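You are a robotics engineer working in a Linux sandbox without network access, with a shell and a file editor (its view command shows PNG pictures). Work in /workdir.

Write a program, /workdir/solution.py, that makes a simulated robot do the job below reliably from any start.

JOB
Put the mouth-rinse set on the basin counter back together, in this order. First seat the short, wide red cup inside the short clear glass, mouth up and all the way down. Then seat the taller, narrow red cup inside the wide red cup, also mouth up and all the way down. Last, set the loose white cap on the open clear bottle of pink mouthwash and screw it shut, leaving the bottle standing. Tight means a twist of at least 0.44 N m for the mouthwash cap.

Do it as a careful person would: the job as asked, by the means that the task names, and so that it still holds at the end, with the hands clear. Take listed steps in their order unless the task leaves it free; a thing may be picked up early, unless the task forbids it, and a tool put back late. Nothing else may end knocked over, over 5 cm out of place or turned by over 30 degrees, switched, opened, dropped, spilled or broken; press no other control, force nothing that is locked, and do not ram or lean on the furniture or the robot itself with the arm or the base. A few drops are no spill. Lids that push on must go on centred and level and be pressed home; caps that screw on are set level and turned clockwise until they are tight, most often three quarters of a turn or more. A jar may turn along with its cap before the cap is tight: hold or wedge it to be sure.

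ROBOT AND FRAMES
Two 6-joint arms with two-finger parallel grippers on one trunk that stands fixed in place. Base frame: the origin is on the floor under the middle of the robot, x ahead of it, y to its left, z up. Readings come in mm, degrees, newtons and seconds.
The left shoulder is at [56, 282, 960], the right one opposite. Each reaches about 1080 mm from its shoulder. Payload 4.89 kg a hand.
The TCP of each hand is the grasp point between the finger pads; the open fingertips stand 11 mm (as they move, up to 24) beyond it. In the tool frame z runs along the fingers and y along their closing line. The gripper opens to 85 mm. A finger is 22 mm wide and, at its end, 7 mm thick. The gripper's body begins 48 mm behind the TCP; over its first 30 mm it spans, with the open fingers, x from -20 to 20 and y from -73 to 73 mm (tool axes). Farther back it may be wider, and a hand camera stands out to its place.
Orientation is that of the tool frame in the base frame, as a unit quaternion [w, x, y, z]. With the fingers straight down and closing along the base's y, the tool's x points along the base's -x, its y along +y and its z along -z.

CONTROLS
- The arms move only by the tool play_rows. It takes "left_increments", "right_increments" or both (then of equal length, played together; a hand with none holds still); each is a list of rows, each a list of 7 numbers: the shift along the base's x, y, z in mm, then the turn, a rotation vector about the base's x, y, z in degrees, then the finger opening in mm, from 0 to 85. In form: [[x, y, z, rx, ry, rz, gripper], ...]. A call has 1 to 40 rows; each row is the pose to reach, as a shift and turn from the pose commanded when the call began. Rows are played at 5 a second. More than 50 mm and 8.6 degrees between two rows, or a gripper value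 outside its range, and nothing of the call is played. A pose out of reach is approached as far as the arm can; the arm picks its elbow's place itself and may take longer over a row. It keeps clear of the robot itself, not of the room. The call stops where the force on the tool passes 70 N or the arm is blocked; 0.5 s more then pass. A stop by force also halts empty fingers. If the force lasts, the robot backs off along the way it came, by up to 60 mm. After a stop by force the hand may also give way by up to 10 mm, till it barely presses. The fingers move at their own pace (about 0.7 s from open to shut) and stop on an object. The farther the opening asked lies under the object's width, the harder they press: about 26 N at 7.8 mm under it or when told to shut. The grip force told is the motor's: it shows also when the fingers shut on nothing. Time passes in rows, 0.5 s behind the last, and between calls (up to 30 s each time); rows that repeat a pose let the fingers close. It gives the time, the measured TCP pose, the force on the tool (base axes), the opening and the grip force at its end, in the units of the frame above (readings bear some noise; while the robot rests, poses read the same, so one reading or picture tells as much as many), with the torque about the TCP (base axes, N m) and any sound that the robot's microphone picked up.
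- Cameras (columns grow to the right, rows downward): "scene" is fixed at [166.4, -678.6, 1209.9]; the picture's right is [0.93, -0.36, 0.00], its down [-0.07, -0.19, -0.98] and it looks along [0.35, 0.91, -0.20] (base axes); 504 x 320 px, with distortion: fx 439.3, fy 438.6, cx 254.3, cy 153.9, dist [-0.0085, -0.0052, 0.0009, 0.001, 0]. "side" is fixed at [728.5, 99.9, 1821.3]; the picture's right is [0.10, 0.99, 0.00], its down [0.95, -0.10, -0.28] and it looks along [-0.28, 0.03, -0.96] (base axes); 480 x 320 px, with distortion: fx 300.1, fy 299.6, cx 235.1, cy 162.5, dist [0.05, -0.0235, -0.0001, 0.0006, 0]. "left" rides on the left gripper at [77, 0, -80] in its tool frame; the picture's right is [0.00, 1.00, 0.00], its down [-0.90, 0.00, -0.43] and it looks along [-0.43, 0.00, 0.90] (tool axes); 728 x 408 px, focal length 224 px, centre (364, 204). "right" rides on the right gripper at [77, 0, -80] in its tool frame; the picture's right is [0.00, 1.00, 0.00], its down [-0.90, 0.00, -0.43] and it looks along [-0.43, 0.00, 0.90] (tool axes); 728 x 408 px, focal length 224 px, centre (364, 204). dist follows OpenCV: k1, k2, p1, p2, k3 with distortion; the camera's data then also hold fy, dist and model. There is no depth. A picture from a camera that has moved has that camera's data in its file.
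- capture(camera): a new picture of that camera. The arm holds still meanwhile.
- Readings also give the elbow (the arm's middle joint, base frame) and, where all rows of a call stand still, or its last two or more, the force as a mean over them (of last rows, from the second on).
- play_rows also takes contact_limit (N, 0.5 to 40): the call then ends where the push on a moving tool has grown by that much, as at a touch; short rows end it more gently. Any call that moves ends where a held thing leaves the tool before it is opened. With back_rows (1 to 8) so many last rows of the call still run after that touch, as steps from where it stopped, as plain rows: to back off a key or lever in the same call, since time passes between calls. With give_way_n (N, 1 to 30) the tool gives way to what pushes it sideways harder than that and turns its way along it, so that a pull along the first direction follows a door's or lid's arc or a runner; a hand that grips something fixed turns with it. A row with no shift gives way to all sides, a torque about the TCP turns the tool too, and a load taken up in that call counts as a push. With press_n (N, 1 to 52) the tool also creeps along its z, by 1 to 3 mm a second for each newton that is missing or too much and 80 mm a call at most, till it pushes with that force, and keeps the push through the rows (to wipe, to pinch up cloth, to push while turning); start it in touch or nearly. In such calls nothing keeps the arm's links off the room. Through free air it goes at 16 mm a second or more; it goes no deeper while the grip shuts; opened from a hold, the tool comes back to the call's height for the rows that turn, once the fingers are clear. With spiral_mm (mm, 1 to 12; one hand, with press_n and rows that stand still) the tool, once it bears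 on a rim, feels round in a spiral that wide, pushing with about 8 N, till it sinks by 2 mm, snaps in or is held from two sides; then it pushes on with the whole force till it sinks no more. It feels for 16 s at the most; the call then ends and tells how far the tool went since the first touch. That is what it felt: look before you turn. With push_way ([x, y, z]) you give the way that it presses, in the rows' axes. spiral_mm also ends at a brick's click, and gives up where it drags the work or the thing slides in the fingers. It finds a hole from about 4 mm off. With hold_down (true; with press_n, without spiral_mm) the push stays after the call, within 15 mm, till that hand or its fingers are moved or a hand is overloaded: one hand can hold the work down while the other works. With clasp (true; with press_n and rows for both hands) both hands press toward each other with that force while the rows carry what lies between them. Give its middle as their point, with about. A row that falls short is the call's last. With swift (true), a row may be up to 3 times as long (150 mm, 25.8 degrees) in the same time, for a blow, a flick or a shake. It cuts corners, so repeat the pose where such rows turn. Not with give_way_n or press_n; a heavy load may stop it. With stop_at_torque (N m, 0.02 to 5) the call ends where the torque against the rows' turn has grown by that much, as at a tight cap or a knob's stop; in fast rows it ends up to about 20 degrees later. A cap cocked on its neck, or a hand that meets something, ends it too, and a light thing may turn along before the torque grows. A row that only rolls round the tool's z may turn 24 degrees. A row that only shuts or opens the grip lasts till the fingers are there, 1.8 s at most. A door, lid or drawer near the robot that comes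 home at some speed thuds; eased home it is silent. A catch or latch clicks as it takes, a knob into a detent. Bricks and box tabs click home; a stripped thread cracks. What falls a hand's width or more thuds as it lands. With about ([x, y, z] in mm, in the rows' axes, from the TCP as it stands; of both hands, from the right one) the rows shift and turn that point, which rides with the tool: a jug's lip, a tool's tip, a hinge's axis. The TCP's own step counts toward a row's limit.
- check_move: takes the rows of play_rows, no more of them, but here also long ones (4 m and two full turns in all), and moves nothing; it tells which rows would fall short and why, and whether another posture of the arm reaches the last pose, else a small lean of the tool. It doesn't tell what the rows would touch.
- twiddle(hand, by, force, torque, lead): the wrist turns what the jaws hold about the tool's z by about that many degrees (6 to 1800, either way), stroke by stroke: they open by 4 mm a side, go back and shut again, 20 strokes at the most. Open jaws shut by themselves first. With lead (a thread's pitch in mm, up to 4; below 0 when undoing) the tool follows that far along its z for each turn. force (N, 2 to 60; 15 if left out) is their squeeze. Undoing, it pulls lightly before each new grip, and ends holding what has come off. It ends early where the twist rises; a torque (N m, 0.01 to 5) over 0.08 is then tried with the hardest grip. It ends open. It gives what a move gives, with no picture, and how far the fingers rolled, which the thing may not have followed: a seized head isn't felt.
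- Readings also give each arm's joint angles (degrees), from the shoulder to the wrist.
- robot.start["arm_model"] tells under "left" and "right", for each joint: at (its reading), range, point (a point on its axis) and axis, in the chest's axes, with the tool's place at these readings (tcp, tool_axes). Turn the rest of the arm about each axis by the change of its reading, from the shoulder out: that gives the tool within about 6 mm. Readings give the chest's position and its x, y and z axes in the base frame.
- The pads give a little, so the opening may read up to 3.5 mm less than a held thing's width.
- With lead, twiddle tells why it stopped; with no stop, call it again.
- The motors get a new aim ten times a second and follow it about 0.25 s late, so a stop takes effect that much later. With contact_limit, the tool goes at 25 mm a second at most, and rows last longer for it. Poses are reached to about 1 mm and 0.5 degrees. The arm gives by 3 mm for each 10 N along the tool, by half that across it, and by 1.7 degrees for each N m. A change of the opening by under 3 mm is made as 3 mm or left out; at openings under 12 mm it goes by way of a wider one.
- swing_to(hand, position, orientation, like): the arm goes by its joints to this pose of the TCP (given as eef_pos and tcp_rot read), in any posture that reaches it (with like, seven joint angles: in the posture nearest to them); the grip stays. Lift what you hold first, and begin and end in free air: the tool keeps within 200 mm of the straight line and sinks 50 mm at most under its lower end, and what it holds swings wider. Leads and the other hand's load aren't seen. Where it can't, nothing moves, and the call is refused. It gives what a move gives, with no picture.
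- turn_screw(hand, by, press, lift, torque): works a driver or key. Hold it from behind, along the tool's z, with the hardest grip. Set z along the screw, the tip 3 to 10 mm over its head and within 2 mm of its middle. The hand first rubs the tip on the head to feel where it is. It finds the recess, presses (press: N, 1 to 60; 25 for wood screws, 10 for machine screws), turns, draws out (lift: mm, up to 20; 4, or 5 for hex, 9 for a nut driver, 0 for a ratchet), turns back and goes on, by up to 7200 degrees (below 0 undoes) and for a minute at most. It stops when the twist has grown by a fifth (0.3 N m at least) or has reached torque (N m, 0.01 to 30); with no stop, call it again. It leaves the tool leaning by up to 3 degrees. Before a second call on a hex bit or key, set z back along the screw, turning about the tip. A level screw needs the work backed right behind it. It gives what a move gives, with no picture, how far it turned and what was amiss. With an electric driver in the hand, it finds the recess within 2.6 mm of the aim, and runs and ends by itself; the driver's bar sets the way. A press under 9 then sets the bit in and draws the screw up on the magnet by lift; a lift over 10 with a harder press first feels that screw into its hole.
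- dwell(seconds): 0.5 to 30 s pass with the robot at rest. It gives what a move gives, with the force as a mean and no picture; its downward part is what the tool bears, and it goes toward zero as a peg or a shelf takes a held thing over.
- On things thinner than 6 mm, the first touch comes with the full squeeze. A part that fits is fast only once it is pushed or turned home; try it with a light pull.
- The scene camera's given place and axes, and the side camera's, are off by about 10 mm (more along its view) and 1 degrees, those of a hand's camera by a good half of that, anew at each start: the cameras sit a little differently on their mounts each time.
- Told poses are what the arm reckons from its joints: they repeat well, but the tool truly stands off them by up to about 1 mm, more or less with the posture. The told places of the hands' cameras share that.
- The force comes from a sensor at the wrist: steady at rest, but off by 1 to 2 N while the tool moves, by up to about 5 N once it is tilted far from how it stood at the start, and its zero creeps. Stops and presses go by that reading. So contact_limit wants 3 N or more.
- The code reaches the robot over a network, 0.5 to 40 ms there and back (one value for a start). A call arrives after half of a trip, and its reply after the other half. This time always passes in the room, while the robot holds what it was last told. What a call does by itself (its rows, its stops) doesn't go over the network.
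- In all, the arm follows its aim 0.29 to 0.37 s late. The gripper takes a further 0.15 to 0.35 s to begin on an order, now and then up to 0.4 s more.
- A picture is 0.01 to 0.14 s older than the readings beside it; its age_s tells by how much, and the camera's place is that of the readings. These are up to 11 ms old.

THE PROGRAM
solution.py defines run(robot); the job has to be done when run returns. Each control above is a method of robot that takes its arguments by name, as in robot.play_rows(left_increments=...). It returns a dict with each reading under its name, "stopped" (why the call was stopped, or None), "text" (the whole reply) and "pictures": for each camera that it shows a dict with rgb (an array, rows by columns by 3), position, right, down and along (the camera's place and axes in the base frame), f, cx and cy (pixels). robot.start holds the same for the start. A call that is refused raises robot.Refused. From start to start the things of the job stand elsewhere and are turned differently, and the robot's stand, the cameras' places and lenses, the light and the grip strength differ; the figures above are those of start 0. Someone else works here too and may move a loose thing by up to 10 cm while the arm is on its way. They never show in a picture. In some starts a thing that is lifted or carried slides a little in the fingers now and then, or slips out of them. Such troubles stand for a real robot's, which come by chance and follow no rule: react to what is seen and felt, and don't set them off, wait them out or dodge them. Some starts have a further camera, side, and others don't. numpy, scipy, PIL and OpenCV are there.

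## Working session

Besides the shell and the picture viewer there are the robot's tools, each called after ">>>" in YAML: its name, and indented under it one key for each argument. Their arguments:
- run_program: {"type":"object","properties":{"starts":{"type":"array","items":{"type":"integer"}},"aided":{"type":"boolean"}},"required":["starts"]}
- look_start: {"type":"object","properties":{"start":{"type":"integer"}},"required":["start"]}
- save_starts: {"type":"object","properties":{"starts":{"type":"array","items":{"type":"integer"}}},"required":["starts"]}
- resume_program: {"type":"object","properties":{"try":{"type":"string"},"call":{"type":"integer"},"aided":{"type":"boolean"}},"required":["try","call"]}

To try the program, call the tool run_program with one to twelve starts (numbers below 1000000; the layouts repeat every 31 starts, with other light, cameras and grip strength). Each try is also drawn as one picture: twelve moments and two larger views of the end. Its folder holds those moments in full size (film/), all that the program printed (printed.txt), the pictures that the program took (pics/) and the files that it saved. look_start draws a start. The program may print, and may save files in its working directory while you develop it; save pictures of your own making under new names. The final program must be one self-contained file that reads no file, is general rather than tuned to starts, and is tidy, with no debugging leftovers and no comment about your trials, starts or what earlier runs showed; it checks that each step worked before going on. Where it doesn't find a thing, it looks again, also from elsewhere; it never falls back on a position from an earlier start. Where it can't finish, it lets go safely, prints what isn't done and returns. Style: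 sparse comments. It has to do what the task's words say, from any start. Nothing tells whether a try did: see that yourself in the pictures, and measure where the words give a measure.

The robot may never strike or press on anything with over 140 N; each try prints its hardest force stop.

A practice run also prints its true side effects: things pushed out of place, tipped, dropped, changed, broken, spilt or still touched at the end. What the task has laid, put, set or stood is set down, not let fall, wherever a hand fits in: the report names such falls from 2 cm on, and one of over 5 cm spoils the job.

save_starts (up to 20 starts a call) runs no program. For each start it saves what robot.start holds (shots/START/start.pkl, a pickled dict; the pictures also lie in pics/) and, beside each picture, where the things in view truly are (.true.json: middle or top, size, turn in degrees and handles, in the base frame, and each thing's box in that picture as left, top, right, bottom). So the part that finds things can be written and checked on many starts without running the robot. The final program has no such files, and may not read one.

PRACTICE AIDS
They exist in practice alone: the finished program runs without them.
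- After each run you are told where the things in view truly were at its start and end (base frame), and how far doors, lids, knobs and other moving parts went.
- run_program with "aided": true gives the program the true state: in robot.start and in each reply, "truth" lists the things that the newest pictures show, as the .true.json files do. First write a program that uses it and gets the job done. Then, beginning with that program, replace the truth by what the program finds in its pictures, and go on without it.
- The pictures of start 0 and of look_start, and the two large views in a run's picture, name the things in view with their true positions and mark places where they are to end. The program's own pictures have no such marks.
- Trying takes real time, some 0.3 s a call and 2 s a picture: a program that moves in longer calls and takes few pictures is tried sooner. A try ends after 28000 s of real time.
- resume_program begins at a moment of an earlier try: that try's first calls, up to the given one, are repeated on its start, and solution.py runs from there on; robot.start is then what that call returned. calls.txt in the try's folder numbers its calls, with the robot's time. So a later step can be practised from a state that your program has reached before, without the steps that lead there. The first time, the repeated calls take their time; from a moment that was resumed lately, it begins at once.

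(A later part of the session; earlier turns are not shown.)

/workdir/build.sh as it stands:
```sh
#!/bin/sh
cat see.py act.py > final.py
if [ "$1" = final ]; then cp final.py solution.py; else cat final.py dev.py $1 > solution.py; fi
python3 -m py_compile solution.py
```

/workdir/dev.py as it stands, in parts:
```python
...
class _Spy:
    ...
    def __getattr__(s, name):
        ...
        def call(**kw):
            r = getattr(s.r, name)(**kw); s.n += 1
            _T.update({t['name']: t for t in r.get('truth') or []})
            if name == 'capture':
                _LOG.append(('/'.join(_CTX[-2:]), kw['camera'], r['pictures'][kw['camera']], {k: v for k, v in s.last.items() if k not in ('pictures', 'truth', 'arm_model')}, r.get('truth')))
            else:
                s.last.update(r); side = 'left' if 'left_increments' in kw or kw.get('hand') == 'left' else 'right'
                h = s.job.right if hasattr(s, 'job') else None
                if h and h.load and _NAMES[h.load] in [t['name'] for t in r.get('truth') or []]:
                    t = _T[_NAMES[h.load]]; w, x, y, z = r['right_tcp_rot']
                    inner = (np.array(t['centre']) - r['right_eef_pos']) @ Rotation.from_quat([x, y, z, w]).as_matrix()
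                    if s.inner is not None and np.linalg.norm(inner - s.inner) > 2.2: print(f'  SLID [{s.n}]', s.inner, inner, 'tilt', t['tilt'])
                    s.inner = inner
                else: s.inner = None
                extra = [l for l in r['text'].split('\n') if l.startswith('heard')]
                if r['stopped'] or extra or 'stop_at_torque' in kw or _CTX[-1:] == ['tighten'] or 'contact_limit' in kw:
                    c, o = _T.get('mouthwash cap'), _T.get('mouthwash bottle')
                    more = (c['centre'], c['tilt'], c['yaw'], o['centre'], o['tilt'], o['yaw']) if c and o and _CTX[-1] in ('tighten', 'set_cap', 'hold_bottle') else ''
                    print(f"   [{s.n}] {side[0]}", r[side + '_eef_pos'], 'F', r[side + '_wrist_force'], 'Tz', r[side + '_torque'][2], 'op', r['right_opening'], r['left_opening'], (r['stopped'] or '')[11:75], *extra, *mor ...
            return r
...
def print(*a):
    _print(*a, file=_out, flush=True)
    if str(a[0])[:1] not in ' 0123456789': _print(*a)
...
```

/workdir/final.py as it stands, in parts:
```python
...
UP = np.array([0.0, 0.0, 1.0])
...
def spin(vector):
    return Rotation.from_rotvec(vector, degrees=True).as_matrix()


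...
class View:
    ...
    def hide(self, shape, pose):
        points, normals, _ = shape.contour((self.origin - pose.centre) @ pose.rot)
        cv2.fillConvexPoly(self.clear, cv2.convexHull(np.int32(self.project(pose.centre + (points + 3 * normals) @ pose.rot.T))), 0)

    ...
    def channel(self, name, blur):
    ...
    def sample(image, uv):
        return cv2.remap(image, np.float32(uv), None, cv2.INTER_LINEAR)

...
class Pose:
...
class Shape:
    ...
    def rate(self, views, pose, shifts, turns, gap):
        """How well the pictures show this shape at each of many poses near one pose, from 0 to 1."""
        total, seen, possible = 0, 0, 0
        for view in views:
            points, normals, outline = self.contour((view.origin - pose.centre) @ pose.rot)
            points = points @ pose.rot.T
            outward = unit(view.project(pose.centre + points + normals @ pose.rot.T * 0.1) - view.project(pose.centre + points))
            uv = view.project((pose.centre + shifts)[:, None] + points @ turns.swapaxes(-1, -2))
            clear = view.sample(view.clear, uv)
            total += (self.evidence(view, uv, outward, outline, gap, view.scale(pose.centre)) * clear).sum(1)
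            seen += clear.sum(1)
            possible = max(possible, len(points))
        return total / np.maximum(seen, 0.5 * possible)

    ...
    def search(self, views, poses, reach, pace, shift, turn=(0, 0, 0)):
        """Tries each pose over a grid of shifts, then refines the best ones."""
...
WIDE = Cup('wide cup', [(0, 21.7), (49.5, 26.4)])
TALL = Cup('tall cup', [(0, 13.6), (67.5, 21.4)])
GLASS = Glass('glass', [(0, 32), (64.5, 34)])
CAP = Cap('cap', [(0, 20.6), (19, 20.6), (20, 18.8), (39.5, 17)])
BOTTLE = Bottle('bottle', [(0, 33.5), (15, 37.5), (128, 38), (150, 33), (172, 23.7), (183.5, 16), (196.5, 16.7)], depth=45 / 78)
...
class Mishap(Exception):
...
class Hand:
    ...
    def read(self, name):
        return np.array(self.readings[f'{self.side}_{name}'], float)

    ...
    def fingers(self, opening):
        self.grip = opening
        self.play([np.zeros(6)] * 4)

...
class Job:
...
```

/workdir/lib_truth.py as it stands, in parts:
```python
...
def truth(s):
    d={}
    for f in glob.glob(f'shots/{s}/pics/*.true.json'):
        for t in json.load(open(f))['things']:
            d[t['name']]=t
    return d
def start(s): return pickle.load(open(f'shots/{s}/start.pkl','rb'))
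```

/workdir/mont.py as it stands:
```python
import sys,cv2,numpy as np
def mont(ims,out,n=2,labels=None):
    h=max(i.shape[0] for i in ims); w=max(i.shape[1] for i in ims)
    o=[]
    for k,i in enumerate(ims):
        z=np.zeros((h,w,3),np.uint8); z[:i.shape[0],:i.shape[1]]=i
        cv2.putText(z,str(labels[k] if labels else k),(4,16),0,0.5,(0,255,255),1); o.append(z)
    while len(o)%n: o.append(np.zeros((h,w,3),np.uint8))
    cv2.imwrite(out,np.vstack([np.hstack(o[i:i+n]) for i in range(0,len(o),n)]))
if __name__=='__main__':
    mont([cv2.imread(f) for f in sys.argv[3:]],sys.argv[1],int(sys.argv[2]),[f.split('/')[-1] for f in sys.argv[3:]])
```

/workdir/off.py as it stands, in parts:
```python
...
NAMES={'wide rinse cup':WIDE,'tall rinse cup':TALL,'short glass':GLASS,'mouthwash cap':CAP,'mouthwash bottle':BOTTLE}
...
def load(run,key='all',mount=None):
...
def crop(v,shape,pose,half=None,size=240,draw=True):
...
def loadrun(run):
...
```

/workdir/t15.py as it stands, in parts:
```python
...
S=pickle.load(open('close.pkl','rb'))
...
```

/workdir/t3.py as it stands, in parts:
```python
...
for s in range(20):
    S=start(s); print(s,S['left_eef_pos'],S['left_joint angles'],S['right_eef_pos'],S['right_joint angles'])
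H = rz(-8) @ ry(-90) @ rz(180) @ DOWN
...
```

>>> run_program:
  starts: [94,109,101,112,103,142,137,105]
  aided: true

```text
start 94: the program ran to its end; ended at 315 s after 197 calls; force stops 0; side effects: none; picture: runs/030_start94/film.png
truly, at the start (base frame, mm): wide rinse cup middle [389.0, -46.0, 849.0], turned 127.0 degrees; cup glass top [676.0, -64.0, 829.0], turned 37.0 degrees; tall rinse cup middle [516.0, -37.0, 858.0], turned 118.0 degrees; rinse cup top [389.0, -46.0, 828.0], turned 127.0 degrees; mouthwash bottle middle [780.0, -153.0, 922.0], turned -90.0 degrees; face wash pump middle [833.0, 19.0, 1021.0], slid to -0.0 (shut 0.0, open 8.0); faucet lever middle [790.0, 225.0, 928.0], turned to -0.0 degrees (shut 0.0, open 28.0); mouthwash cap middle [400.0, 50.0, 844.0], turned -90.0 degrees; face wash pump collar middle [837.0, 19.0, 989.0], turned -18.0 degrees; faucet temperature swivel middle [807.0, 225.0, 899.0], turned to -0.0 degrees (shut -45.0, open 45.0); short glass middle [676.0, -64.0, 857.0], turned 37.0 degrees; face wash bottle middle [837.0, 19.0, 905.0], turned -18.0 degrees; foam soap pump middle [823.0, -339.0, 980.0], slid to -0.0 (shut 0.0, open 7.0); drain lift rod middle [848.0, 225.0, 863.0], slid to -0.0 (shut 0.0, open 22.0); hand soap pump middle [706.0, 516.0, 1024.0], slid to -0.0 (shut 0.0, open 14.0); lotion pump middle [816.0, 452.0, 1014.0], slid to -0.0 (shut 0.0, open 8.0)
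truly, at the end (base frame, mm): wide rinse cup middle [675.0, -64.0, 854.0], turned 129.0 degrees; cup glass top [676.0, -64.0, 829.0], turned 37.0 degrees; tall rinse cup middle [676.0, -66.0, 867.0], turned 119.0 degrees; rinse cup top [675.0, -64.0, 833.0], turned 129.0 degrees; mouthwash bottle middle [779.0, -150.0, 922.0], turned -90.0 degrees; towel ring top [296.0, 591.0, 1147.0], turned -90.0 degrees; sprayer head middle [418.0, 570.0, 1083.0], turned -128.0 degrees; ribbed fingertip towel middle [299.0, 591.0, 1071.0], its own corners [[227.0, 595.0, 980.0], [368.0, 590.0, 986.0], [367.0, 603.0, 985.0], [225.0, 600.0, 984.0]], 12% lying open; bathroom cleaner trigger middle [434.0, 591.0, 1075.0], turned to -0.0 degrees (shut 0.0, open 20.0); mouthwash cap middle [779.0, -150.0, 1028.0], turned 27.0 degrees; short glass middle [676.0, -64.0, 857.0], turned 37.0 degrees; face wash pump middle [833.0, 19.0, 1021.0], slid to -0.0 (shut 0.0, open 8.0); foam soap pump middle [823.0, -339.0, 980.0], slid to -0.0 (shut 0.0, open 7.0)
truly, parts that move: face wash pump slides from 0 (shut) to 8 (open) mm: -0 at the start, -0 to -0 on the way, -0 at the end; faucet lever turns from 0 (shut) to 28 (open) degrees: -0 at the start, -0 to -0 on the way, -0 at the end; faucet temperature swivel turns from -45 (shut) to 45 (open) degrees: -0 at the start, -0 to -0 on the way, -0 at the end; foam soap pump slides from 0 (shut) to 7 (open) mm: -0 at the start, -0 to -0 on the way, -0 at the end; drain lift rod slides from 0 (shut) to 22 (open) mm: -0 at the start, -0 to -0 on the way, -0 at the end; hand soap pump slides from 0 (shut) to 14 (open) mm: -0 at the start, -0 to -0 on the way, -0 at the end; lotion pump slides from 0 (shut) to 8 (open) mm: -0 at the start, -0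 to -0 on the way, -0 at the end; bathroom cleaner trigger turns from 0 (shut) to 20 (open) degrees: -0 at the start, -0 to -0 on the way, -0 at the end
Looking again, since the wide cup is not where it was.
The cap is shut with 0.64 N m.

start 109: the program ran to its end; ended at 277 s after 164 calls; force stops 0; side effects: none; picture: runs/030_start109/film.png
truly, at the start (base frame, mm): wide rinse cup middle [313.0, -69.0, 849.0], turned 176.0 degrees; cup glass top [565.0, -43.0, 829.0], turned -171.0 degrees; tall rinse cup middle [454.0, -26.0, 858.0], turned -40.0 degrees; rinse cup top [313.0, -69.0, 828.0], turned 176.0 degrees; mouthwash bottle middle [730.0, -97.0, 922.0], turned -90.0 degrees; face wash pump middle [783.0, 69.0, 1021.0], slid to -0.0 (shut 0.0, open 8.0); faucet lever middle [740.0, 275.0, 928.0], turned to -0.0 degrees (shut 0.0, open 28.0); foam soap pump middle [773.0, -283.0, 980.0], slid to -0.0 (shut 0.0, open 7.0); face wash pump collar middle [787.0, 69.0, 989.0], turned -18.0 degrees; foam soap pump collar middle [776.0, -280.0, 949.0], turned -90.0 degrees; faucet temperature swivel middle [757.0, 275.0, 899.0], turned to -0.0 degrees (shut -45.0, open 45.0); mouthwash cap middle [350.0, 100.0, 844.0], turned -90.0 degrees; hand soap pump middle [656.0, 566.0, 1024.0], slid to -0.0 (shut 0.0, open 14.0); lotion pump middle [766.0, 502.0, 1014.0], slid to -0.0 (shut 0.0, open 8.0); short glass middle [565.0, -43.0, 857.0], turned -171.0 degrees; hand soap pump collar middle [662.0, 572.0, 984.0], turned -30.0 degrees
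truly, at the end (base frame, mm): wide rinse cup middle [564.0, -44.0, 854.0], turned 176.0 degrees; cup glass top [565.0, -43.0, 829.0], turned -171.0 degrees; tall rinse cup middle [564.0, -43.0, 867.0], turned -39.0 degrees; rinse cup top [564.0, -44.0, 833.0], turned 176.0 degrees; mouthwash bottle middle [727.0, -95.0, 922.0], turned -89.0 degrees; sprayer head middle [368.0, 620.0, 1083.0], turned -128.0 degrees; mouthwash cap middle [727.0, -95.0, 1028.0], turned 34.0 degrees; short glass middle [565.0, -43.0, 857.0], turned -171.0 degrees; ribbed fingertip towel middle [249.0, 641.0, 1071.0], its own corners [[177.0, 645.0, 980.0], [318.0, 640.0, 986.0], [317.0, 653.0, 985.0], [175.0, 650.0, 984.0]], 12% lying open; bathroom cleaner trigger middle [384.0, 641.0, 1075.0], turned to -0.0 degrees (shut 0.0, open 20.0); foam soap pump middle [773.0, -283.0, 980.0], slid to -0.0 (shut 0.0, open 7.0); foam soap pump collar middle [776.0, -280.0, 949.0], turned -90.0 degrees; face wash pump middle [783.0, 69.0, 1021.0], slid to -0.0 (shut 0.0, open 8.0); face wash pump collar middle [787.0, 69.0, 989.0], turned -18.0 degrees; foam soap dispenser middle [776.0, -280.0, 883.0], turned -90.0 degrees
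truly, parts that move: face wash pump slides from 0 (shut) to 8 (open) mm: -0 at the start, -0 to -0 on the way, -0 at the end; faucet lever turns from 0 (shut) to 28 (open) degrees: -0 at the start, -0 to -0 on the way, -0 at the end; foam soap pump slides from 0 (shut) to 7 (open) mm: -0 at the start, -0 to -0 on the way, -0 at the end; faucet temperature swivel turns from -45 (shut) to 45 (open) degrees: -0 at the start, -0 to -0 on the way, -0 at the end; hand soap pump slides from 0 (shut) to 14 (open) mm: -0 at the start, -0 to -0 on the way, -0 at the end; lotion pump slides from 0 (shut) to 8 (open) mm: -0 at the start, -0 to -0 on the way, -0 at the end; drain lift rod slides from 0 (shut) to 22 (open) mm: -0 at the start, -0 to -0 on the way, -0 at the end; bathroom cleaner trigger turns from 0 (shut) to 20 (open) degrees: -0 at the start, -0 to -0 on the way, -0 at the end
The cap is shut with 0.60 N m.

start 101: the program ran to its end; ended at 291 s after 180 calls; force stops 0; side effects: none; picture: runs/030_start101/film.png
truly, at the start (base frame, mm): wide rinse cup middle [397.0, -29.0, 849.0], turned -136.0 degrees; cup glass top [725.0, -57.0, 829.0], turned 101.0 degrees; tall rinse cup middle [524.0, -68.0, 858.0], turned -31.0 degrees; rinse cup top [397.0, -29.0, 828.0], turned -136.0 degrees; mouthwash bottle middle [780.0, -166.0, 922.0], turned -90.0 degrees; faucet lever middle [790.0, 225.0, 928.0], turned to -0.0 degrees (shut 0.0, open 28.0); sprayer head middle [418.0, 570.0, 1083.0], turned -128.0 degrees; face wash pump middle [833.0, 19.0, 1021.0], slid to -0.0 (shut 0.0, open 8.0); mouthwash cap middle [400.0, 50.0, 844.0], turned -90.0 degrees; hand soap pump middle [706.0, 516.0, 1024.0], slid to -0.0 (shut 0.0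, open 14.0); faucet temperature swivel middle [807.0, 225.0, 899.0], turned to -0.0 degrees (shut -45.0, open 45.0); foam soap pump middle [823.0, -352.0, 980.0], slid to -0.0 (shut 0.0, open 7.0); face wash pump collar middle [837.0, 19.0, 989.0], turned -18.0 degrees; bathroom cleaner trigger middle [434.0, 591.0, 1075.0], turned to -0.0 degrees (shut 0.0, open 20.0); lotion pump middle [816.0, 452.0, 1014.0], slid to -0.0 (shut 0.0, open 8.0); hand soap pump collar middle [712.0, 522.0, 984.0], turned -30.0 degrees
truly, at the end (base frame, mm): wide rinse cup middle [724.0, -58.0, 854.0], turned -165.0 degrees; cup glass top [725.0, -57.0, 829.0], turned 101.0 degrees; tall rinse cup middle [724.0, -56.0, 867.0], turned -61.0 degrees; rinse cup top [724.0, -58.0, 833.0], turned -165.0 degrees; mouthwash bottle middle [782.0, -165.0, 922.0], turned -90.0 degrees; towel ring top [296.0, 591.0, 1147.0], turned -90.0 degrees; sprayer head middle [418.0, 570.0, 1083.0], turned -128.0 degrees; ribbed fingertip towel middle [299.0, 591.0, 1071.0], its own corners [[227.0, 595.0, 980.0], [368.0, 590.0, 986.0], [367.0, 603.0, 985.0], [225.0, 600.0, 984.0]], 12% lying open; bathroom cleaner trigger middle [434.0, 591.0, 1075.0], turned to -0.0 degrees (shut 0.0, open 20.0); mouthwash cap middle [782.0, -165.0, 1028.0], turned 27.0 degrees; short glass middle [725.0, -57.0, 857.0], turned 101.0 degrees; face wash pump middle [833.0, 19.0, 1021.0], slid to -0.0 (shut 0.0, open 8.0)
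truly, parts that move: faucet lever turns from 0 (shut) to 28 (open) degrees: -0 at the start, -0 to -0 on the way, -0 at the end; face wash pump slides from 0 (shut) to 8 (open) mm: -0 at the start, -0 to -0 on the way, -0 at the end; hand soap pump slides from 0 (shut) to 14 (open) mm: -0 at the start, -0 to -0 on the way, -0 at the end; faucet temperature swivel turns from -45 (shut) to 45 (open) degrees: -0 at the start, -0 to -0 on the way, -0 at the end; foam soap pump slides from 0 (shut) to 7 (open) mm: -0 at the start, -0 to -0 on the way, -0 at the end; bathroom cleaner trigger turns from 0 (shut) to 20 (open) degrees: -0 at the start, -0 to -0 on the way, -0 at the end; lotion pump slides from 0 (shut) to 8 (open) mm: -0 at the start, -0 to -0 on the way, -0 at the end; drain lift rod slides from 0 (shut) to 22 (open) mm: -0 at the start, -0 to -0 on the way, -0 at the end
The cap is shut with 0.63 N m.

start 112: the program ran to its end; ended at 277 s after 166 calls; force stops 0; side effects: none; picture: runs/030_start112/film.png
truly, at the start (base frame, mm): wide rinse cup middle [445.0, -45.0, 849.0], turned 88.0 degrees; cup glass top [535.0, 27.0, 829.0], turned 15.0 degrees; tall rinse cup middle [753.0, -55.0, 858.0], turned 12.0 degrees; rinse cup top [445.0, -45.0, 828.0], turned 88.0 degrees; mouthwash bottle middle [830.0, -119.0, 922.0], turned -90.0 degrees; mouthwash cap middle [450.0, 100.0, 844.0], turned -90.0 degrees; short glass middle [535.0, 27.0, 857.0], turned 15.0 degrees
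truly, at the end (base frame, mm): wide rinse cup middle [534.0, 28.0, 854.0], turned 88.0 degrees; cup glass top [535.0, 27.0, 829.0], turned 15.0 degrees; tall rinse cup middle [533.0, 28.0, 867.0], turned 6.0 degrees; rinse cup top [534.0, 28.0, 833.0], turned 88.0 degrees; mouthwash bottle middle [831.0, -119.0, 922.0], turned -90.0 degrees; ribbed fingertip towel middle [349.0, 641.0, 1071.0], its own corners [[277.0, 645.0, 980.0], [418.0, 640.0, 986.0], [417.0, 653.0, 985.0], [275.0, 650.0, 984.0]], 12% lying open; short glass middle [535.0, 27.0, 857.0], turned 15.0 degrees; sprayer head middle [468.0, 620.0, 1083.0], turned -128.0 degrees; bathroom cleaner trigger middle [484.0, 641.0, 1075.0], turned to -0.0 degrees (shut 0.0, open 20.0); mouthwash cap middle [831.0, -119.0, 1028.0], turned 28.0 degrees
truly, parts that move: bathroom cleaner trigger turns from 0 (shut) to 20 (open) degrees: -0 at the start, -0 to -0 on the way, -0 at the end; face wash pump slides from 0 (shut) to 8 (open) mm: -0 at the start, -0 to -0 on the way, -0 at the end; faucet lever turns from 0 (shut) to 28 (open) degrees: -0 at the start, -0 to -0 on the way, -0 at the end; faucet temperature swivel turns from -45 (shut) to 45 (open) degrees: -0 at the start, -0 to -0 on the way, -0 at the end; foam soap pump slides from 0 (shut) to 7 (open) mm: -0 at the start, -0 to -0 on the way, -0 at the end; paper holder arm turns from 0 (shut) to 90 (open) degrees: 0 at the start, 0 to 0 on the way, 0 at the end; drain lift rod slides from 0 (shut) to 22 (open) mm: -0 at the start, -0 to -0 on the way, -0 at the end; hand soap pump slides from 0 (shut) to 14 (open) mm: -0 at the start, -0 to -0 on the way, -0 at the end
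The cap is shut with 0.64 N m.

start 103: the program ran to its end; ended at 323 s after 208 calls; force stops 0; side effects: none; picture: runs/030_start103/film.png
truly, at the start (base frame, mm): wide rinse cup middle [366.0, 15.0, 849.0], turned 19.0 degrees; cup glass top [640.0, -12.0, 829.0], turned 104.0 degrees; tall rinse cup middle [556.0, -7.0, 858.0], turned -27.0 degrees; rinse cup top [366.0, 15.0, 828.0], turned 19.0 degrees; mouthwash bottle middle [728.0, -20.0, 922.0], turned -90.0 degrees; foam soap pump middle [771.0, -206.0, 980.0], slid to -0.0 (shut 0.0, open 7.0); foam soap pump collar middle [774.0, -203.0, 949.0], turned -90.0 degrees; mouthwash cap middle [400.0, 150.0, 844.0], turned -90.0 degrees; foam soap dispenser middle [774.0, -203.0, 883.0], turned -90.0 degrees; short glass middle [640.0, -12.0, 857.0], turned 104.0 degrees
truly, at the end (base frame, mm): wide rinse cup middle [640.0, -13.0, 854.0], turned 64.0 degrees; cup glass top [640.0, -12.0, 829.0], turned 104.0 degrees; tall rinse cup middle [644.0, -13.0, 867.0], turned 10.0 degrees; rinse cup top [640.0, -13.0, 833.0], turned 64.0 degrees; mouthwash bottle middle [726.0, -17.0, 922.0], turned -90.0 degrees; mouthwash cap middle [726.0, -17.0, 1028.0], turned 39.0 degrees; short glass middle [640.0, -12.0, 857.0], turned 104.0 degrees; foam soap pump middle [771.0, -206.0, 980.0], slid to -0.0 (shut 0.0, open 7.0); foam soap pump collar middle [774.0, -203.0, 949.0], turned -90.0 degrees; foam soap dispenser middle [774.0, -203.0, 883.0], turned -90.0 degrees
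truly, parts that move: foam soap pump slides from 0 (shut) to 7 (open) mm: -0 at the start, -0 to -0 on the way, -0 at the end; face wash pump slides from 0 (shut) to 8 (open) mm: -0 at the start, -0 to -0 on the way, -0 at the end; faucet lever turns from 0 (shut) to 28 (open) degrees: -0 at the start, -0 to -0 on the way, -0 at the end; faucet temperature swivel turns from -45 (shut) to 45 (open) degrees: -0 at the start, -0 to -0 on the way, -0 at the end; bathroom cleaner trigger turns from 0 (shut) to 20 (open) degrees: -0 at the start, -0 to -0 on the way, -0 at the end; paper holder arm turns from 0 (shut) to 90 (open) degrees: 0 at the start, 0 to 0 on the way, 0 at the end; flush lever turns from 0 (shut) to 30 (open) degrees: -0 at the start, -0 to -0 on the way, -0 at the end; drain lift rod slides from 0 (shut) to 22 (open) mm: -0 at the start, -0 to -0 on the way, -0 at the end
Looking again, since the tall cup is not where it was.
The cap is shut with 0.61 N m.

start 142: the program ran to its end; ended at 279 s after 169 calls; force stops 0; side effects: none; picture: runs/030_start142/film.png
truly, at the start (base frame, mm): wide rinse cup middle [370.0, 2.0, 849.0], turned -99.0 degrees; cup glass top [628.0, -25.0, 829.0], turned 7.0 degrees; tall rinse cup middle [510.0, 10.0, 858.0], turned 76.0 degrees; rinse cup top [370.0, 2.0, 828.0], turned -99.0 degrees; mouthwash bottle middle [736.0, -70.0, 922.0], turned -90.0 degrees; mouthwash cap middle [400.0, 100.0, 844.0], turned -90.0 degrees
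truly, at the end (base frame, mm): wide rinse cup middle [628.0, -25.0, 854.0], turned -100.0 degrees; cup glass top [628.0, -25.0, 829.0], turned 7.0 degrees; tall rinse cup middle [627.0, -24.0, 867.0], turned 74.0 degrees; rinse cup top [628.0, -25.0, 833.0], turned -100.0 degrees; mouthwash bottle middle [737.0, -68.0, 922.0], turned -92.0 degrees; towel ring top [296.0, 641.0, 1147.0], turned -90.0 degrees; sprayer head middle [417.0, 621.0, 1083.0], turned -128.0 degrees; mouthwash cap middle [737.0, -68.0, 1028.0], turned 35.0 degrees; ribbed fingertip towel middle [299.0, 641.0, 1071.0], its own corners [[227.0, 645.0, 980.0], [368.0, 640.0, 986.0], [367.0, 653.0, 985.0], [225.0, 651.0, 984.0]], 12% lying open; short glass middle [628.0, -25.0, 857.0], turned 7.0 degrees; bathroom cleaner trigger middle [434.0, 641.0, 1075.0], turned to -0.0 degrees (shut 0.0, open 20.0); foam soap pump middle [779.0, -256.0, 980.0], slid to -0.0 (shut 0.0, open 7.0); foam soap pump collar middle [782.0, -253.0, 949.0], turned -90.0 degrees; foam soap dispenser middle [782.0, -253.0, 883.0], turned -90.0 degrees
truly, parts that move: bathroom cleaner trigger turns from 0 (shut) to 20 (open) degrees: -0 at the start, -0 to -0 on the way, -0 at the end; face wash pump slides from 0 (shut) to 8 (open) mm: -0 at the start, -0 to -0 on the way, -0 at the end; foam soap pump slides from 0 (shut) to 7 (open) mm: -0 at the start, -0 to -0 on the way, -0 at the end; faucet lever turns from 0 (shut) to 28 (open) degrees: -0 at the start, -0 to -0 on the way, -0 at the end; faucet temperature swivel turns from -45 (shut) to 45 (open) degrees: -0 at the start, -0 to -0 on the way, -0 at the end; drain lift rod slides from 0 (shut) to 22 (open) mm: -0 at the start, -0 to -0 on the way, -0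 at the end; hand soap pump slides from 0 (shut) to 14 (open) mm: -0 at the start, -0 to -0 on the way, -0 at the end; lotion pump slides from 0 (shut) to 8 (open) mm: -0 at the start, -0 to -0 on the way, -0 at the end
The cap is shut with 0.62 N m.

start 137: the program ran to its end; ended at 267 s after 163 calls; force stops 0; side effects: none; picture: runs/030_start137/film.png
truly, at the start (base frame, mm): wide rinse cup middle [497.0, 22.0, 849.0], turned -119.0 degrees; cup glass top [592.0, 13.0, 829.0], turned -166.0 degrees; tall rinse cup middle [629.0, -71.0, 858.0], turned 156.0 degrees; rinse cup top [497.0, 22.0, 828.0], turned -119.0 degrees; mouthwash bottle middle [780.0, -28.0, 922.0], turned -90.0 degrees; sprayer head middle [418.0, 620.0, 1083.0], turned -128.0 degrees; bathroom cleaner trigger middle [434.0, 641.0, 1075.0], turned to -0.0 degrees (shut 0.0, open 20.0); towel ring top [296.0, 641.0, 1147.0], turned -90.0 degrees; hand soap pump middle [706.0, 566.0, 1024.0], slid to -0.0 (shut 0.0, open 14.0); faucet lever middle [790.0, 275.0, 928.0], turned to -0.0 degrees (shut 0.0, open 28.0); mouthwash cap middle [400.0, 100.0, 844.0], turned -90.0 degrees; face wash pump middle [833.0, 69.0, 1021.0], slid to -0.0 (shut 0.0, open 8.0); hand soap pump collar middle [712.0, 572.0, 984.0], turned -30.0 degrees
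truly, at the end (base frame, mm): wide rinse cup middle [592.0, 12.0, 854.0], turned -119.0 degrees; cup glass top [592.0, 13.0, 829.0], turned -166.0 degrees; tall rinse cup middle [592.0, 13.0, 867.0], turned 156.0 degrees; rinse cup top [592.0, 12.0, 833.0], turned -119.0 degrees; mouthwash bottle middle [778.0, -26.0, 922.0], turned -91.0 degrees; towel ring top [296.0, 641.0, 1147.0], turned -90.0 degrees; sprayer head middle [418.0, 620.0, 1083.0], turned -128.0 degrees; ribbed fingertip towel middle [299.0, 641.0, 1071.0], its own corners [[227.0, 645.0, 980.0], [368.0, 640.0, 986.0], [367.0, 653.0, 985.0], [225.0, 650.0, 984.0]], 12% lying open; short glass middle [592.0, 13.0, 857.0], turned -166.0 degrees; bathroom cleaner trigger middle [434.0, 641.0, 1075.0], turned to -0.0 degrees (shut 0.0, open 20.0); mouthwash cap middle [778.0, -26.0, 1028.0], turned 35.0 degrees; foam soap pump middle [823.0, -214.0, 980.0], slid to -0.0 (shut 0.0, open 7.0); foam soap pump collar middle [826.0, -211.0, 949.0], turned -90.0 degrees; red reset button middle [568.0, 690.0, 1082.0], slid to -0.0 (shut 0.0, open 3.0)
truly, parts that move: bathroom cleaner trigger turns from 0 (shut) to 20 (open) degrees: -0 at the start, -0 to -0 on the way, -0 at the end; hand soap pump slides from 0 (shut) to 14 (open) mm: -0 at the start, -0 to -0 on the way, -0 at the end; faucet lever turns from 0 (shut) to 28 (open) degrees: -0 at the start, -0 to -0 on the way, -0 at the end; face wash pump slides from 0 (shut) to 8 (open) mm: -0 at the start, -0 to -0 on the way, -0 at the end; red reset button slides from 0 (shut) to 3 (open) mm: -0 at the start, -0 to -0 on the way, -0 at the end; foam soap pump slides from 0 (shut) to 7 (open) mm: -0 at the start, -0 to -0 on the way, -0 at the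 end; faucet temperature swivel turns from -45 (shut) to 45 (open) degrees: -0 at the start, -0 to -0 on the way, -0 at the end; drain lift rod slides from 0 (shut) to 22 (open) mm: -0 at the start, -0 to -0 on the way, -0 at the end
The cap is shut with 0.62 N m.

start 105: the program ran to its end; ended at 317 s after 198 calls; force stops 0; side effects: none; picture: runs/030_start105/film.png
truly, at the start (base frame, mm): wide rinse cup middle [419.0, 31.0, 849.0], turned 107.0 degrees; cup glass top [625.0, 12.0, 829.0], turned -43.0 degrees; tall rinse cup middle [420.0, -61.0, 858.0], turned 81.0 degrees; rinse cup top [419.0, 31.0, 828.0], turned 107.0 degrees; mouthwash bottle middle [730.0, -26.0, 922.0], turned -90.0 degrees; foam soap pump middle [773.0, -212.0, 980.0], slid to -0.0 (shut 0.0, open 7.0); foam soap pump collar middle [776.0, -209.0, 949.0], turned -90.0 degrees; short glass middle [625.0, 12.0, 857.0], turned -43.0 degrees; face wash pump middle [783.0, 70.0, 1021.0], slid to -0.0 (shut 0.0, open 8.0); face wash pump collar middle [787.0, 69.0, 989.0], turned -18.0 degrees; foam soap dispenser middle [776.0, -209.0, 883.0], turned -90.0 degrees; mouthwash cap middle [350.0, 100.0, 844.0], turned -90.0 degrees; face wash bottle middle [787.0, 69.0, 905.0], turned -18.0 degrees; sprayer head middle [367.0, 621.0, 1083.0], turned -128.0 degrees
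truly, at the end (base frame, mm): wide rinse cup middle [625.0, 11.0, 854.0], turned 108.0 degrees; cup glass top [625.0, 12.0, 829.0], turned -43.0 degrees; tall rinse cup middle [627.0, 13.0, 867.0], turned 80.0 degrees; rinse cup top [625.0, 11.0, 833.0], turned 108.0 degrees; mouthwash bottle middle [729.0, -24.0, 922.0], turned -90.0 degrees; sprayer head middle [367.0, 621.0, 1083.0], turned -128.0 degrees; mouthwash cap middle [729.0, -24.0, 1028.0], turned 36.0 degrees; ribbed fingertip towel middle [249.0, 641.0, 1071.0], its own corners [[177.0, 645.0, 980.0], [318.0, 640.0, 986.0], [317.0, 653.0, 985.0], [175.0, 651.0, 984.0]], 12% lying open; bathroom cleaner trigger middle [384.0, 641.0, 1075.0], turned to -0.0 degrees (shut 0.0, open 20.0); short glass middle [625.0, 12.0, 857.0], turned -43.0 degrees; foam soap pump middle [773.0, -212.0, 980.0], slid to -0.0 (shut 0.0, open 7.0); foam soap pump collar middle [776.0, -209.0, 949.0], turned -90.0 degrees; face wash pump middle [783.0, 70.0, 1021.0], slid to -0.0 (shut 0.0, open 8.0); red reset button middle [518.0, 690.0, 1082.0], slid to -0.0 (shut 0.0, open 3.0); black test button middle [518.0, 690.0, 1072.0], slid to -0.0 (shut 0.0, open 3.0); foam soap dispenser middle [776.0, -209.0, 883.0], turned -90.0 degrees
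truly, parts that move: foam soap pump slides from 0 (shut) to 7 (open) mm: -0 at the start, -0 to -0 on the way, -0 at the end; face wash pump slides from 0 (shut) to 8 (open) mm: -0 at the start, -0 to -0 on the way, -0 at the end; bathroom cleaner trigger turns from 0 (shut) to 20 (open) degrees: -0 at the start, -0 to -0 on the way, -0 at the end; red reset button slides from 0 (shut) to 3 (open) mm: -0 at the start, -0 to -0 on the way, -0 at the end; faucet lever turns from 0 (shut) to 28 (open) degrees: -0 at the start, -0 to -0 on the way, -0 at the end; faucet temperature swivel turns from -45 (shut) to 45 (open) degrees: -0 at the start, -0 to -0 on the way, -0 at the end; black test button slides from 0 (shut) to 3 (open) mm: -0 at the start, -0 to -0 on the way, -0 at the end; drain lift rod slides from 0 (shut) to 22 (open) mm: -0 at the start, -0 to -0 on the way, -0 at the end
Looking again, since the wide cup is not where it was.
The cap is shut with 0.63 N m.
```

```bash
cd /workdir && python3 stats.py 030 | cut -c1-170; cat > upset.py <<'E'

# ---- development only: corrupts a remembered place or lets a cup go, to exercise the recovery ----
_MODES = {93: 'glass0', 95: 'glass1', 96: 'bottle', 97: 'cap', 99: 'wide', 102: 'tall', 104: 'wide', 107: 'tall'}
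_KEYS = KEYS
_U = {'n': 0, 'done': False}
def _mode(robot):
    return _MODES[_KEYS[round(sum(robot.start['right_eef_pos']) + sum(robot.start['left_eef_pos']) + robot.start['pictures']['scene']['f'])]]
_attempt = Job.attempt
def _corrupt(self, shape, place, placed):
    m = _mode(self.right.robot)
    hit = {('glass0', WIDE): GLASS, ('glass1', TALL): GLASS, ('bottle', CAP): BOTTLE, ('cap', CAP): CAP}.get((m, shape))
    if hit:
        self.things[hit] = Pose(self.things[hit].centre + ([0, -70, 0] if hit is BOTTLE else [-60, -45, 0]), self.things[hit].rot); print('  CORRUPT', m)
    return _attempt(self, shape, place, placed)
Job.attempt = _corrupt
_play = Hand.play
def _dropping(self, rows, **options):
    if self.load is {'wide': WIDE, 'tall': TALL}.get(_mode(self.robot), 0) and not _U['done']:
        _U['n'] += 1
        if _U['n'] == 3:
            _U['done'] = True
            part = [[*map(float, r * 0.3), 0.0] for r in rows]
            self.readings.update(self.robot.play_rows(right_increments=part)); self.load = None
            self.fingers(0); print('  DROPPED', self.pos)
            raise Mishap('dev drop')
    return _play(self, rows, **options)
Hand.play = _dropping
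E
python3 - <<'E'
import pickle
K={}
for n in (93,95,96,97,99,102,104,107):
    s=pickle.load(open(f'/workdir/shots/{n}/start.pkl','rb')); K[round(sum(s['right_eef_pos'])+sum(s['left_eef_pos'])+s['pictures']['scene']['f'])]=n
print(K); t=open('/workdir/upset.py').read().replace('_KEYS = KEYS','_KEYS = '+repr(K)).replace("_KEYS[round(sum(robot.start['right_eef_pos']) + sum(robot.start['left_eef_pos']) + robot.start['pictures']['scene']['f'])]","_KEYS[min(_KEYS, key=lambda k: abs(k - sum(robot.start['right_eef_pos']) - sum(robot.start['left_eef_pos']) - robot.start['pictures']['scene']['f']))]"); open('/workdir/upset.py','w').write(t)
E
./build.sh upset.py
```

```text
030_start101  SLID [103] [-0.7 -0.2 4.9] [-0.7 -0.4 0.7] tilt 0
030_start109  SLID [93] [-0.5 -0.1 5.1] [-0.1 -0.2 0.2] tilt 0
030_start112  SLID [94] [-0.4 -0.5 6.1] [-0.8 -0. 3.5] tilt 0
('survey', 'wide cup') 8 score min 0.74 med 0.81 xy med 1.5 max 2.2 z -1.2..0.4 tilt max 0.0
('survey', 'tall cup') 8 score min 0.86 med 0.89 xy med 1.4 max 2.1 z -1.2..0.4 tilt max 0.0
('survey', 'cap') 8 score min 0.71 med 0.80 xy med 1.1 max 1.5 z -1.2..0.4 tilt max 0.0
('survey', 'glass') 8 score min 0.50 med 0.76 xy med 1.0 max 1.9 z -1.7..-0.1 tilt max 0.0
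('survey', 'bottle') 8 score min 0.53 med 0.60 xy med 1.3 max 3.1 z -0.7..0.9 tilt max 0.0
('in_place', 'wide cup') 18 score min 0.73 med 0.82 xy med 0.9 max 2.1 z -1.2..0.4 tilt max 0.0
('follow', 'cup') 16 score min 0.00 med 0.00 xy med 0.8 max 1.7 z -2.0..0.5 tilt max 2.0
('in_place', 'glass') 16 score min 0.39 med 0.82 xy med 1.3 max 4.5 z -1.7..-0.1 tilt max 0.0
('seated', 'glass') 24 score min 0.40 med 0.62 xy med 1.2 max 1.9 z -1.7..-0.1 tilt max 0.0
('in_place', 'tall cup') 16 score min 0.76 med 0.84 xy med 1.5 max 2.0 z -1.2..0.4 tilt max 0.0
('measure_bottle', 'bottle') 8 score min 0.48 med 0.55 xy med 0.6 max 1.0 z -0.9..0.6 tilt max 0.0
('in_place', 'cap') 16 score min 0.79 med 0.85 xy med 0.8 max 1.5 z -1.2..0.4 tilt max 0.0
('follow', 'cap') 16 score min 0.00 med 0.00 xy med 0.7 max 2.1 z -2.4..0.3 tilt max 2.0
('capped', 'cap') 24 score min 0.46 med 0.50 xy med 0.6 max 1.5 z -2.8..-0.6 tilt max 2.0
('inspect', 'tall cup') 1 score min 0.82 med 0.82 xy med 1.3 max 1.3 z -0.7..-0.7 tilt max 0.0
('inspect', 'wide cup') 2 score min 0.73 med 0.76 xy med 0.9 max 1.2 z -0.8..0.1 tilt max 0.0
{3933: 93, 3594: 95, 3878: 96, 3839: 97, 4016: 99, 3841: 102, 3694: 104, 3783: 107}
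```

View /workdir/runs/030_start94/film.png

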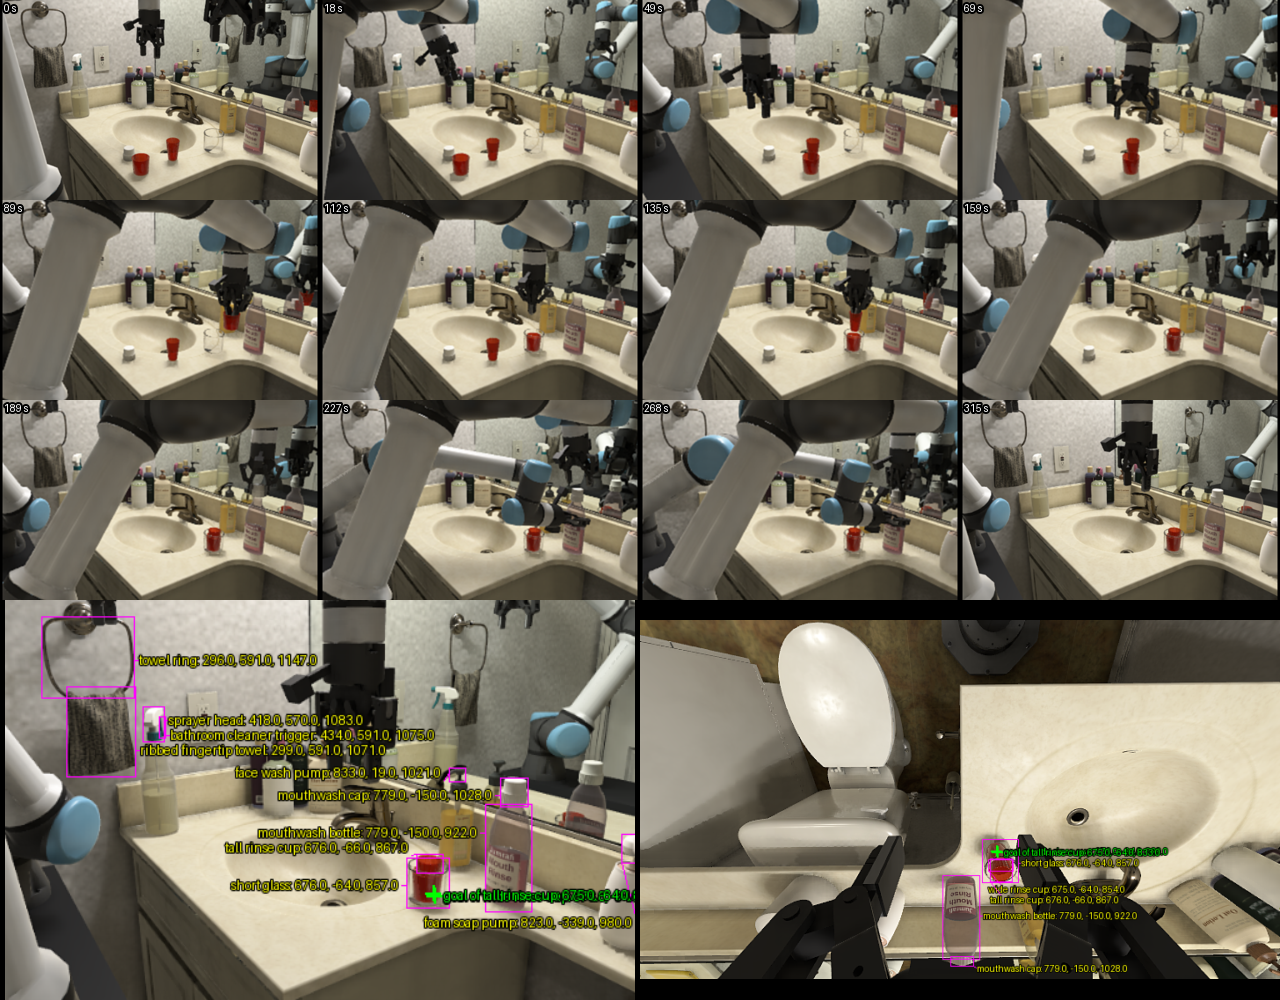

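```bash
cd /workdir && grep -H -e "in_place.* glass" -e "seated.* glass" runs/0{21,22,23,26,30}_*/dev.txt | sed 's/  */ /g' | grep -e 's0.[0-4]' -e 's0.5[0-2]' | cut -c1-150; cat > t25.py <<'E'
from off import *
import glob,re,os
G=[]
for d in sorted(glob.glob('runs/02[126]_*')+glob.glob('runs/030_*')):
    V=loadrun(d[5:]); t=open(d+'/dev.txt').read()
    for v in V: v.cache={}
    g=np.array(V[7].truth['short glass']['centre'])-[0,0,0.7]
    G.append((d[5:],'survey',V[:8],g))
    for i in re.findall(r'#(\d+) +in_place \w+ glass',t):
        v=V[int(i)-1]; n=min(('wide rinse cup','tall rinse cup'),key=lambda n:np.linalg.norm(v.truth[n]['centre']-v.tcp))
        v.hide(NAMES[n],Pose(v.truth[n]['centre'])); G.append((d[5:],n[:4],[v],g))
    for i in re.findall(r'#(\d+) +seated True',t)[:3:2]: G.append((d[5:],'seated',[v for v in V[int(i)-3:int(i)] if v.tag.endswith('seated')],g))
pickle.dump(G,open('glass.pkl','wb'))
E
python3 t25.py; cat > t26.py <<'E'
from off import *
G=pickle.load(open('glass.pkl','rb'))
R=[]
for run,kind,vs,g in G:
    p=GLASS.search(vs,[Pose(g)],(9,9,0),3,(2,2,0)); R.append((p.score,run,kind,vs,p,g))
R.sort(key=lambda r:r[0])
ims=[]
for r in R[:8]: print(round(r[0],2),r[1],r[2],r[4].centre-r[5])
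for r in [r for r in R if len(r[3])==1][:4]+[r for r in R if len(r[3])==3][:2]:
    ims.append(np.vstack([crop(r[3][0],GLASS,r[4],size=240,draw=False),crop(r[3][0],GLASS,r[4],size=240)]))
cv2.imwrite('v/a.png',np.hstack(ims))
E
python3 t26.py
```

```text
runs/021_start0/dev.txt:299s [185] #57 seated True glass [669.3 30.2 856.8] t0 s0.49 err [ 0.3 -1.8 -0.2] t0
runs/021_start7/dev.txt:163s [104] #37 seated True glass [689.8 37.2 856. ] t0 s0.50 err [-1.2 0.2 -1. ] t0
runs/021_start7/dev.txt:464s [270] #77 seated True glass [689.8 36.9 856. ] t0 s0.47 err [-1.2 -0.1 -1. ] t0
runs/022_start10/dev.txt:117s [78] #24 seated True glass [638.7 -12.1 857.3] t0 s0.51 err [-1.3 -0.1 0.3] t0
runs/022_start11/dev.txt:125s [79] #24 seated True glass [646.6 -64.8 856.3] t0 s0.48 err [-0.4 0.2 -0.7] t0
runs/022_start11/dev.txt:286s [174] #45 seated True glass [647.1 -65.3 856.3] t0 s0.46 err [ 0.1 -0.3 -0.7] t0
runs/022_start19/dev.txt:115s [71] #24 seated True glass [534.6 27.7 855.4] t0 s0.52 err [-0.4 0.7 -1.6] t0
runs/022_start8/dev.txt:169s [113] #37 seated True glass [725.3 -56.9 855.7] t0 s0.48 err [ 0.3 0.1 -1.3] t0
runs/022_start8/dev.txt:323s [206] #58 seated True glass [725.6 -57.7 855.7] t0 s0.48 err [ 0.6 -0.7 -1.3] t0
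runs/023_start40/dev.txt:166s [110] #37 seated True glass [693.3 -14.1 855.8] t0 s0.50 err [-0.7 -1.1 -1.2] t0
runs/023_start40/dev.txt:401s [254] #76 seated True glass [693.5 -14.2 855.8] t0 s0.48 err [-0.5 -1.2 -1.2] t0
runs/026_start62/dev.txt:504s [275] #77 seated True glass [669.6 30.9 856. ] t0 s0.51 err [ 0.6 -1.1 -1. ] t0
runs/026_start68/dev.txt:342s [209] #61 seated True glass [643.8 -5.7 855.4] t0 s0.49 err [-0.2 -1.7 -1.6] t0
runs/030_start103/dev.txt:45s [30] #13 in_place True glass [639.8 -13.8 855.8] t0 s0.51 err [-0.2 -1.8 -1.2] t0
runs/030_start103/dev.txt:134s [92] #33 in_place True glass [643.9 -14.2 855.8] t0 s0.39 err [ 3.9 -2.2 -1.2] t0
runs/030_start103/dev.txt:160s [108] #36 seated True glass [640.5 -11.6 855.8] t0 s0.40 err [ 0.5 0.4 -1.2] t0
runs/030_start103/dev.txt:318s [205] #57 seated True glass [639.4 -12. 855.8] t0 s0.41 err [-0.6 -0. -1.2] t0
runs/030_start137/dev.txt:264s [162] #45 seated True glass [591.9 11.7 855.9] t0 s0.50 err [-0.1 -1.3 -1.1] t0
0.36 030_start103 tall [ 5.2 -2.6  0. ]
0.37 030_start103 seated [ 0.5 -0.6  0. ]
0.44 026_start68 seated [ 0.9 -1.4  0. ]
0.46 022_start11 seated [ 0.1 -0.3  0. ]
0.47 021_start7 seated [-1.2 -0.1  0. ]
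0.47 022_start10 tall [ 2.5 -1.   0. ]
0.48 030_start137 seated [-0.3 -1.3  0. ]
0.48 022_start9 seated [-0.1  0.7  0. ]
```

View /workdir/v/a.png

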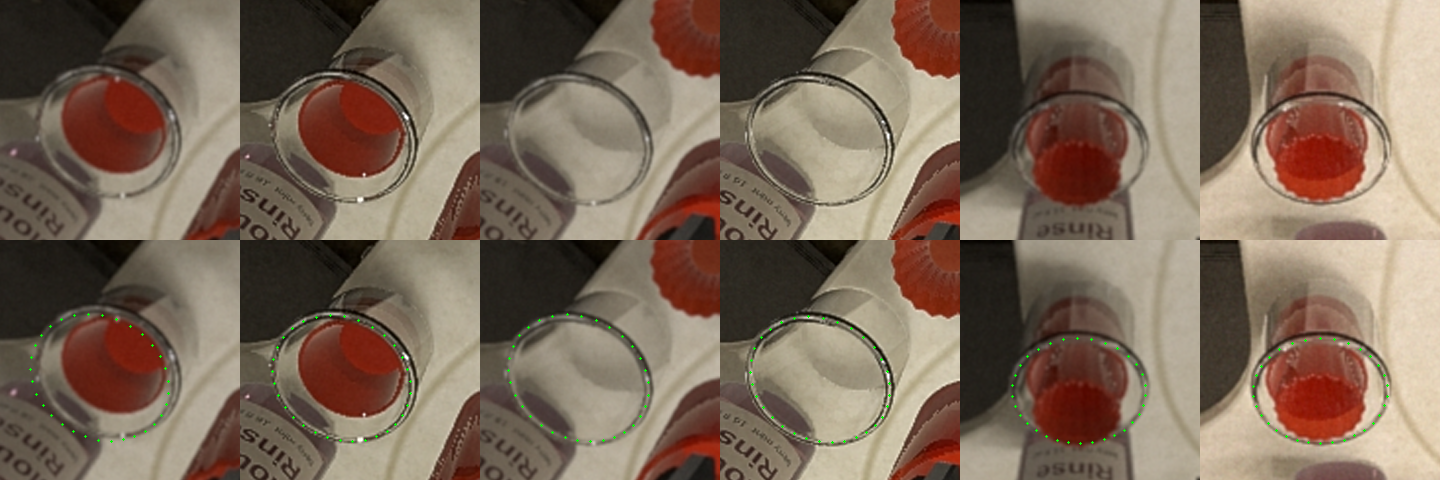

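```bash
cd /workdir && cat > t27.py <<'E'
from off import *
G=pickle.load(open('glass.pkl','rb'))
def chan(view,blur,name):
    if name=='light': return view.channel('light',blur)
    if (name,blur) not in view.cache:
        logs=np.log(cv2.GaussianBlur(np.float32(view.rgb),(0,0),0.6)+12)
        r,g,b=cv2.split(logs-np.median(logs[logs[...,1]>np.median(logs[...,1])],0))
        view.cache[name,blur]=cv2.GaussianBlur(r,(0,0),blur)
    return view.cache[name,blur]
def make(name,c,k=0.8,wide=2,dk=-0.8):
    class G2(Glass):
        def evidence(self, view, uv, outward, outline, gap, scale):
            image = chan(view, round(max(gap / 2, k * scale), 1),name)
            reach = outward * (gap + 1 + wide * scale)
            inside, rim, outside = (view.sample(image, uv + side * reach) for side in (-1, 0, 1))
            dark, bright = np.minimum(inside, outside) - rim, (rim - np.maximum(inside, outside)) * (outside < dk)
            return np.tanh(np.maximum(dark, bright).clip(0) / c)
    return G2('glass',GLASS.profile)
def pc(a,q): return np.percentile(a,q).round(2).tolist()
for args in [('light',0.12),('r',0.12),('r',0.08),('r',0.06),('r',0.08,0.8,2,-0.5),('r',0.08,0.8,3)]:
    m=make(*args); S={}
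    rng=np.random.default_rng(1)
    for run,kind,vs,g in G:
        p=m.search(vs,[Pose(g)],(9,9,0),3,(2,2,0))
        f=max(m.search(vs,[Pose(g+spin(UP*a)@[r,0,0])],(9,9,0),3,(2,2,0)).score for a,r in zip(rng.uniform(0,360,2),(45,85)))
        S.setdefault(kind,[]).append((p.score,np.linalg.norm(p.centre-g),f))
    print(args)
    for k,v in S.items():
        v=np.array(v); print('   ',k,'true',pc(v[:,0],[0,10,50]),'err',pc(v[:,1],[50,90,100]),'false',pc(v[:,2],[50,90,100]))
E
python3 t27.py
```

```text
Still running in the background as job /tmp/bash_jobs.1000/81b077c5dc34 (pid 6942).
```

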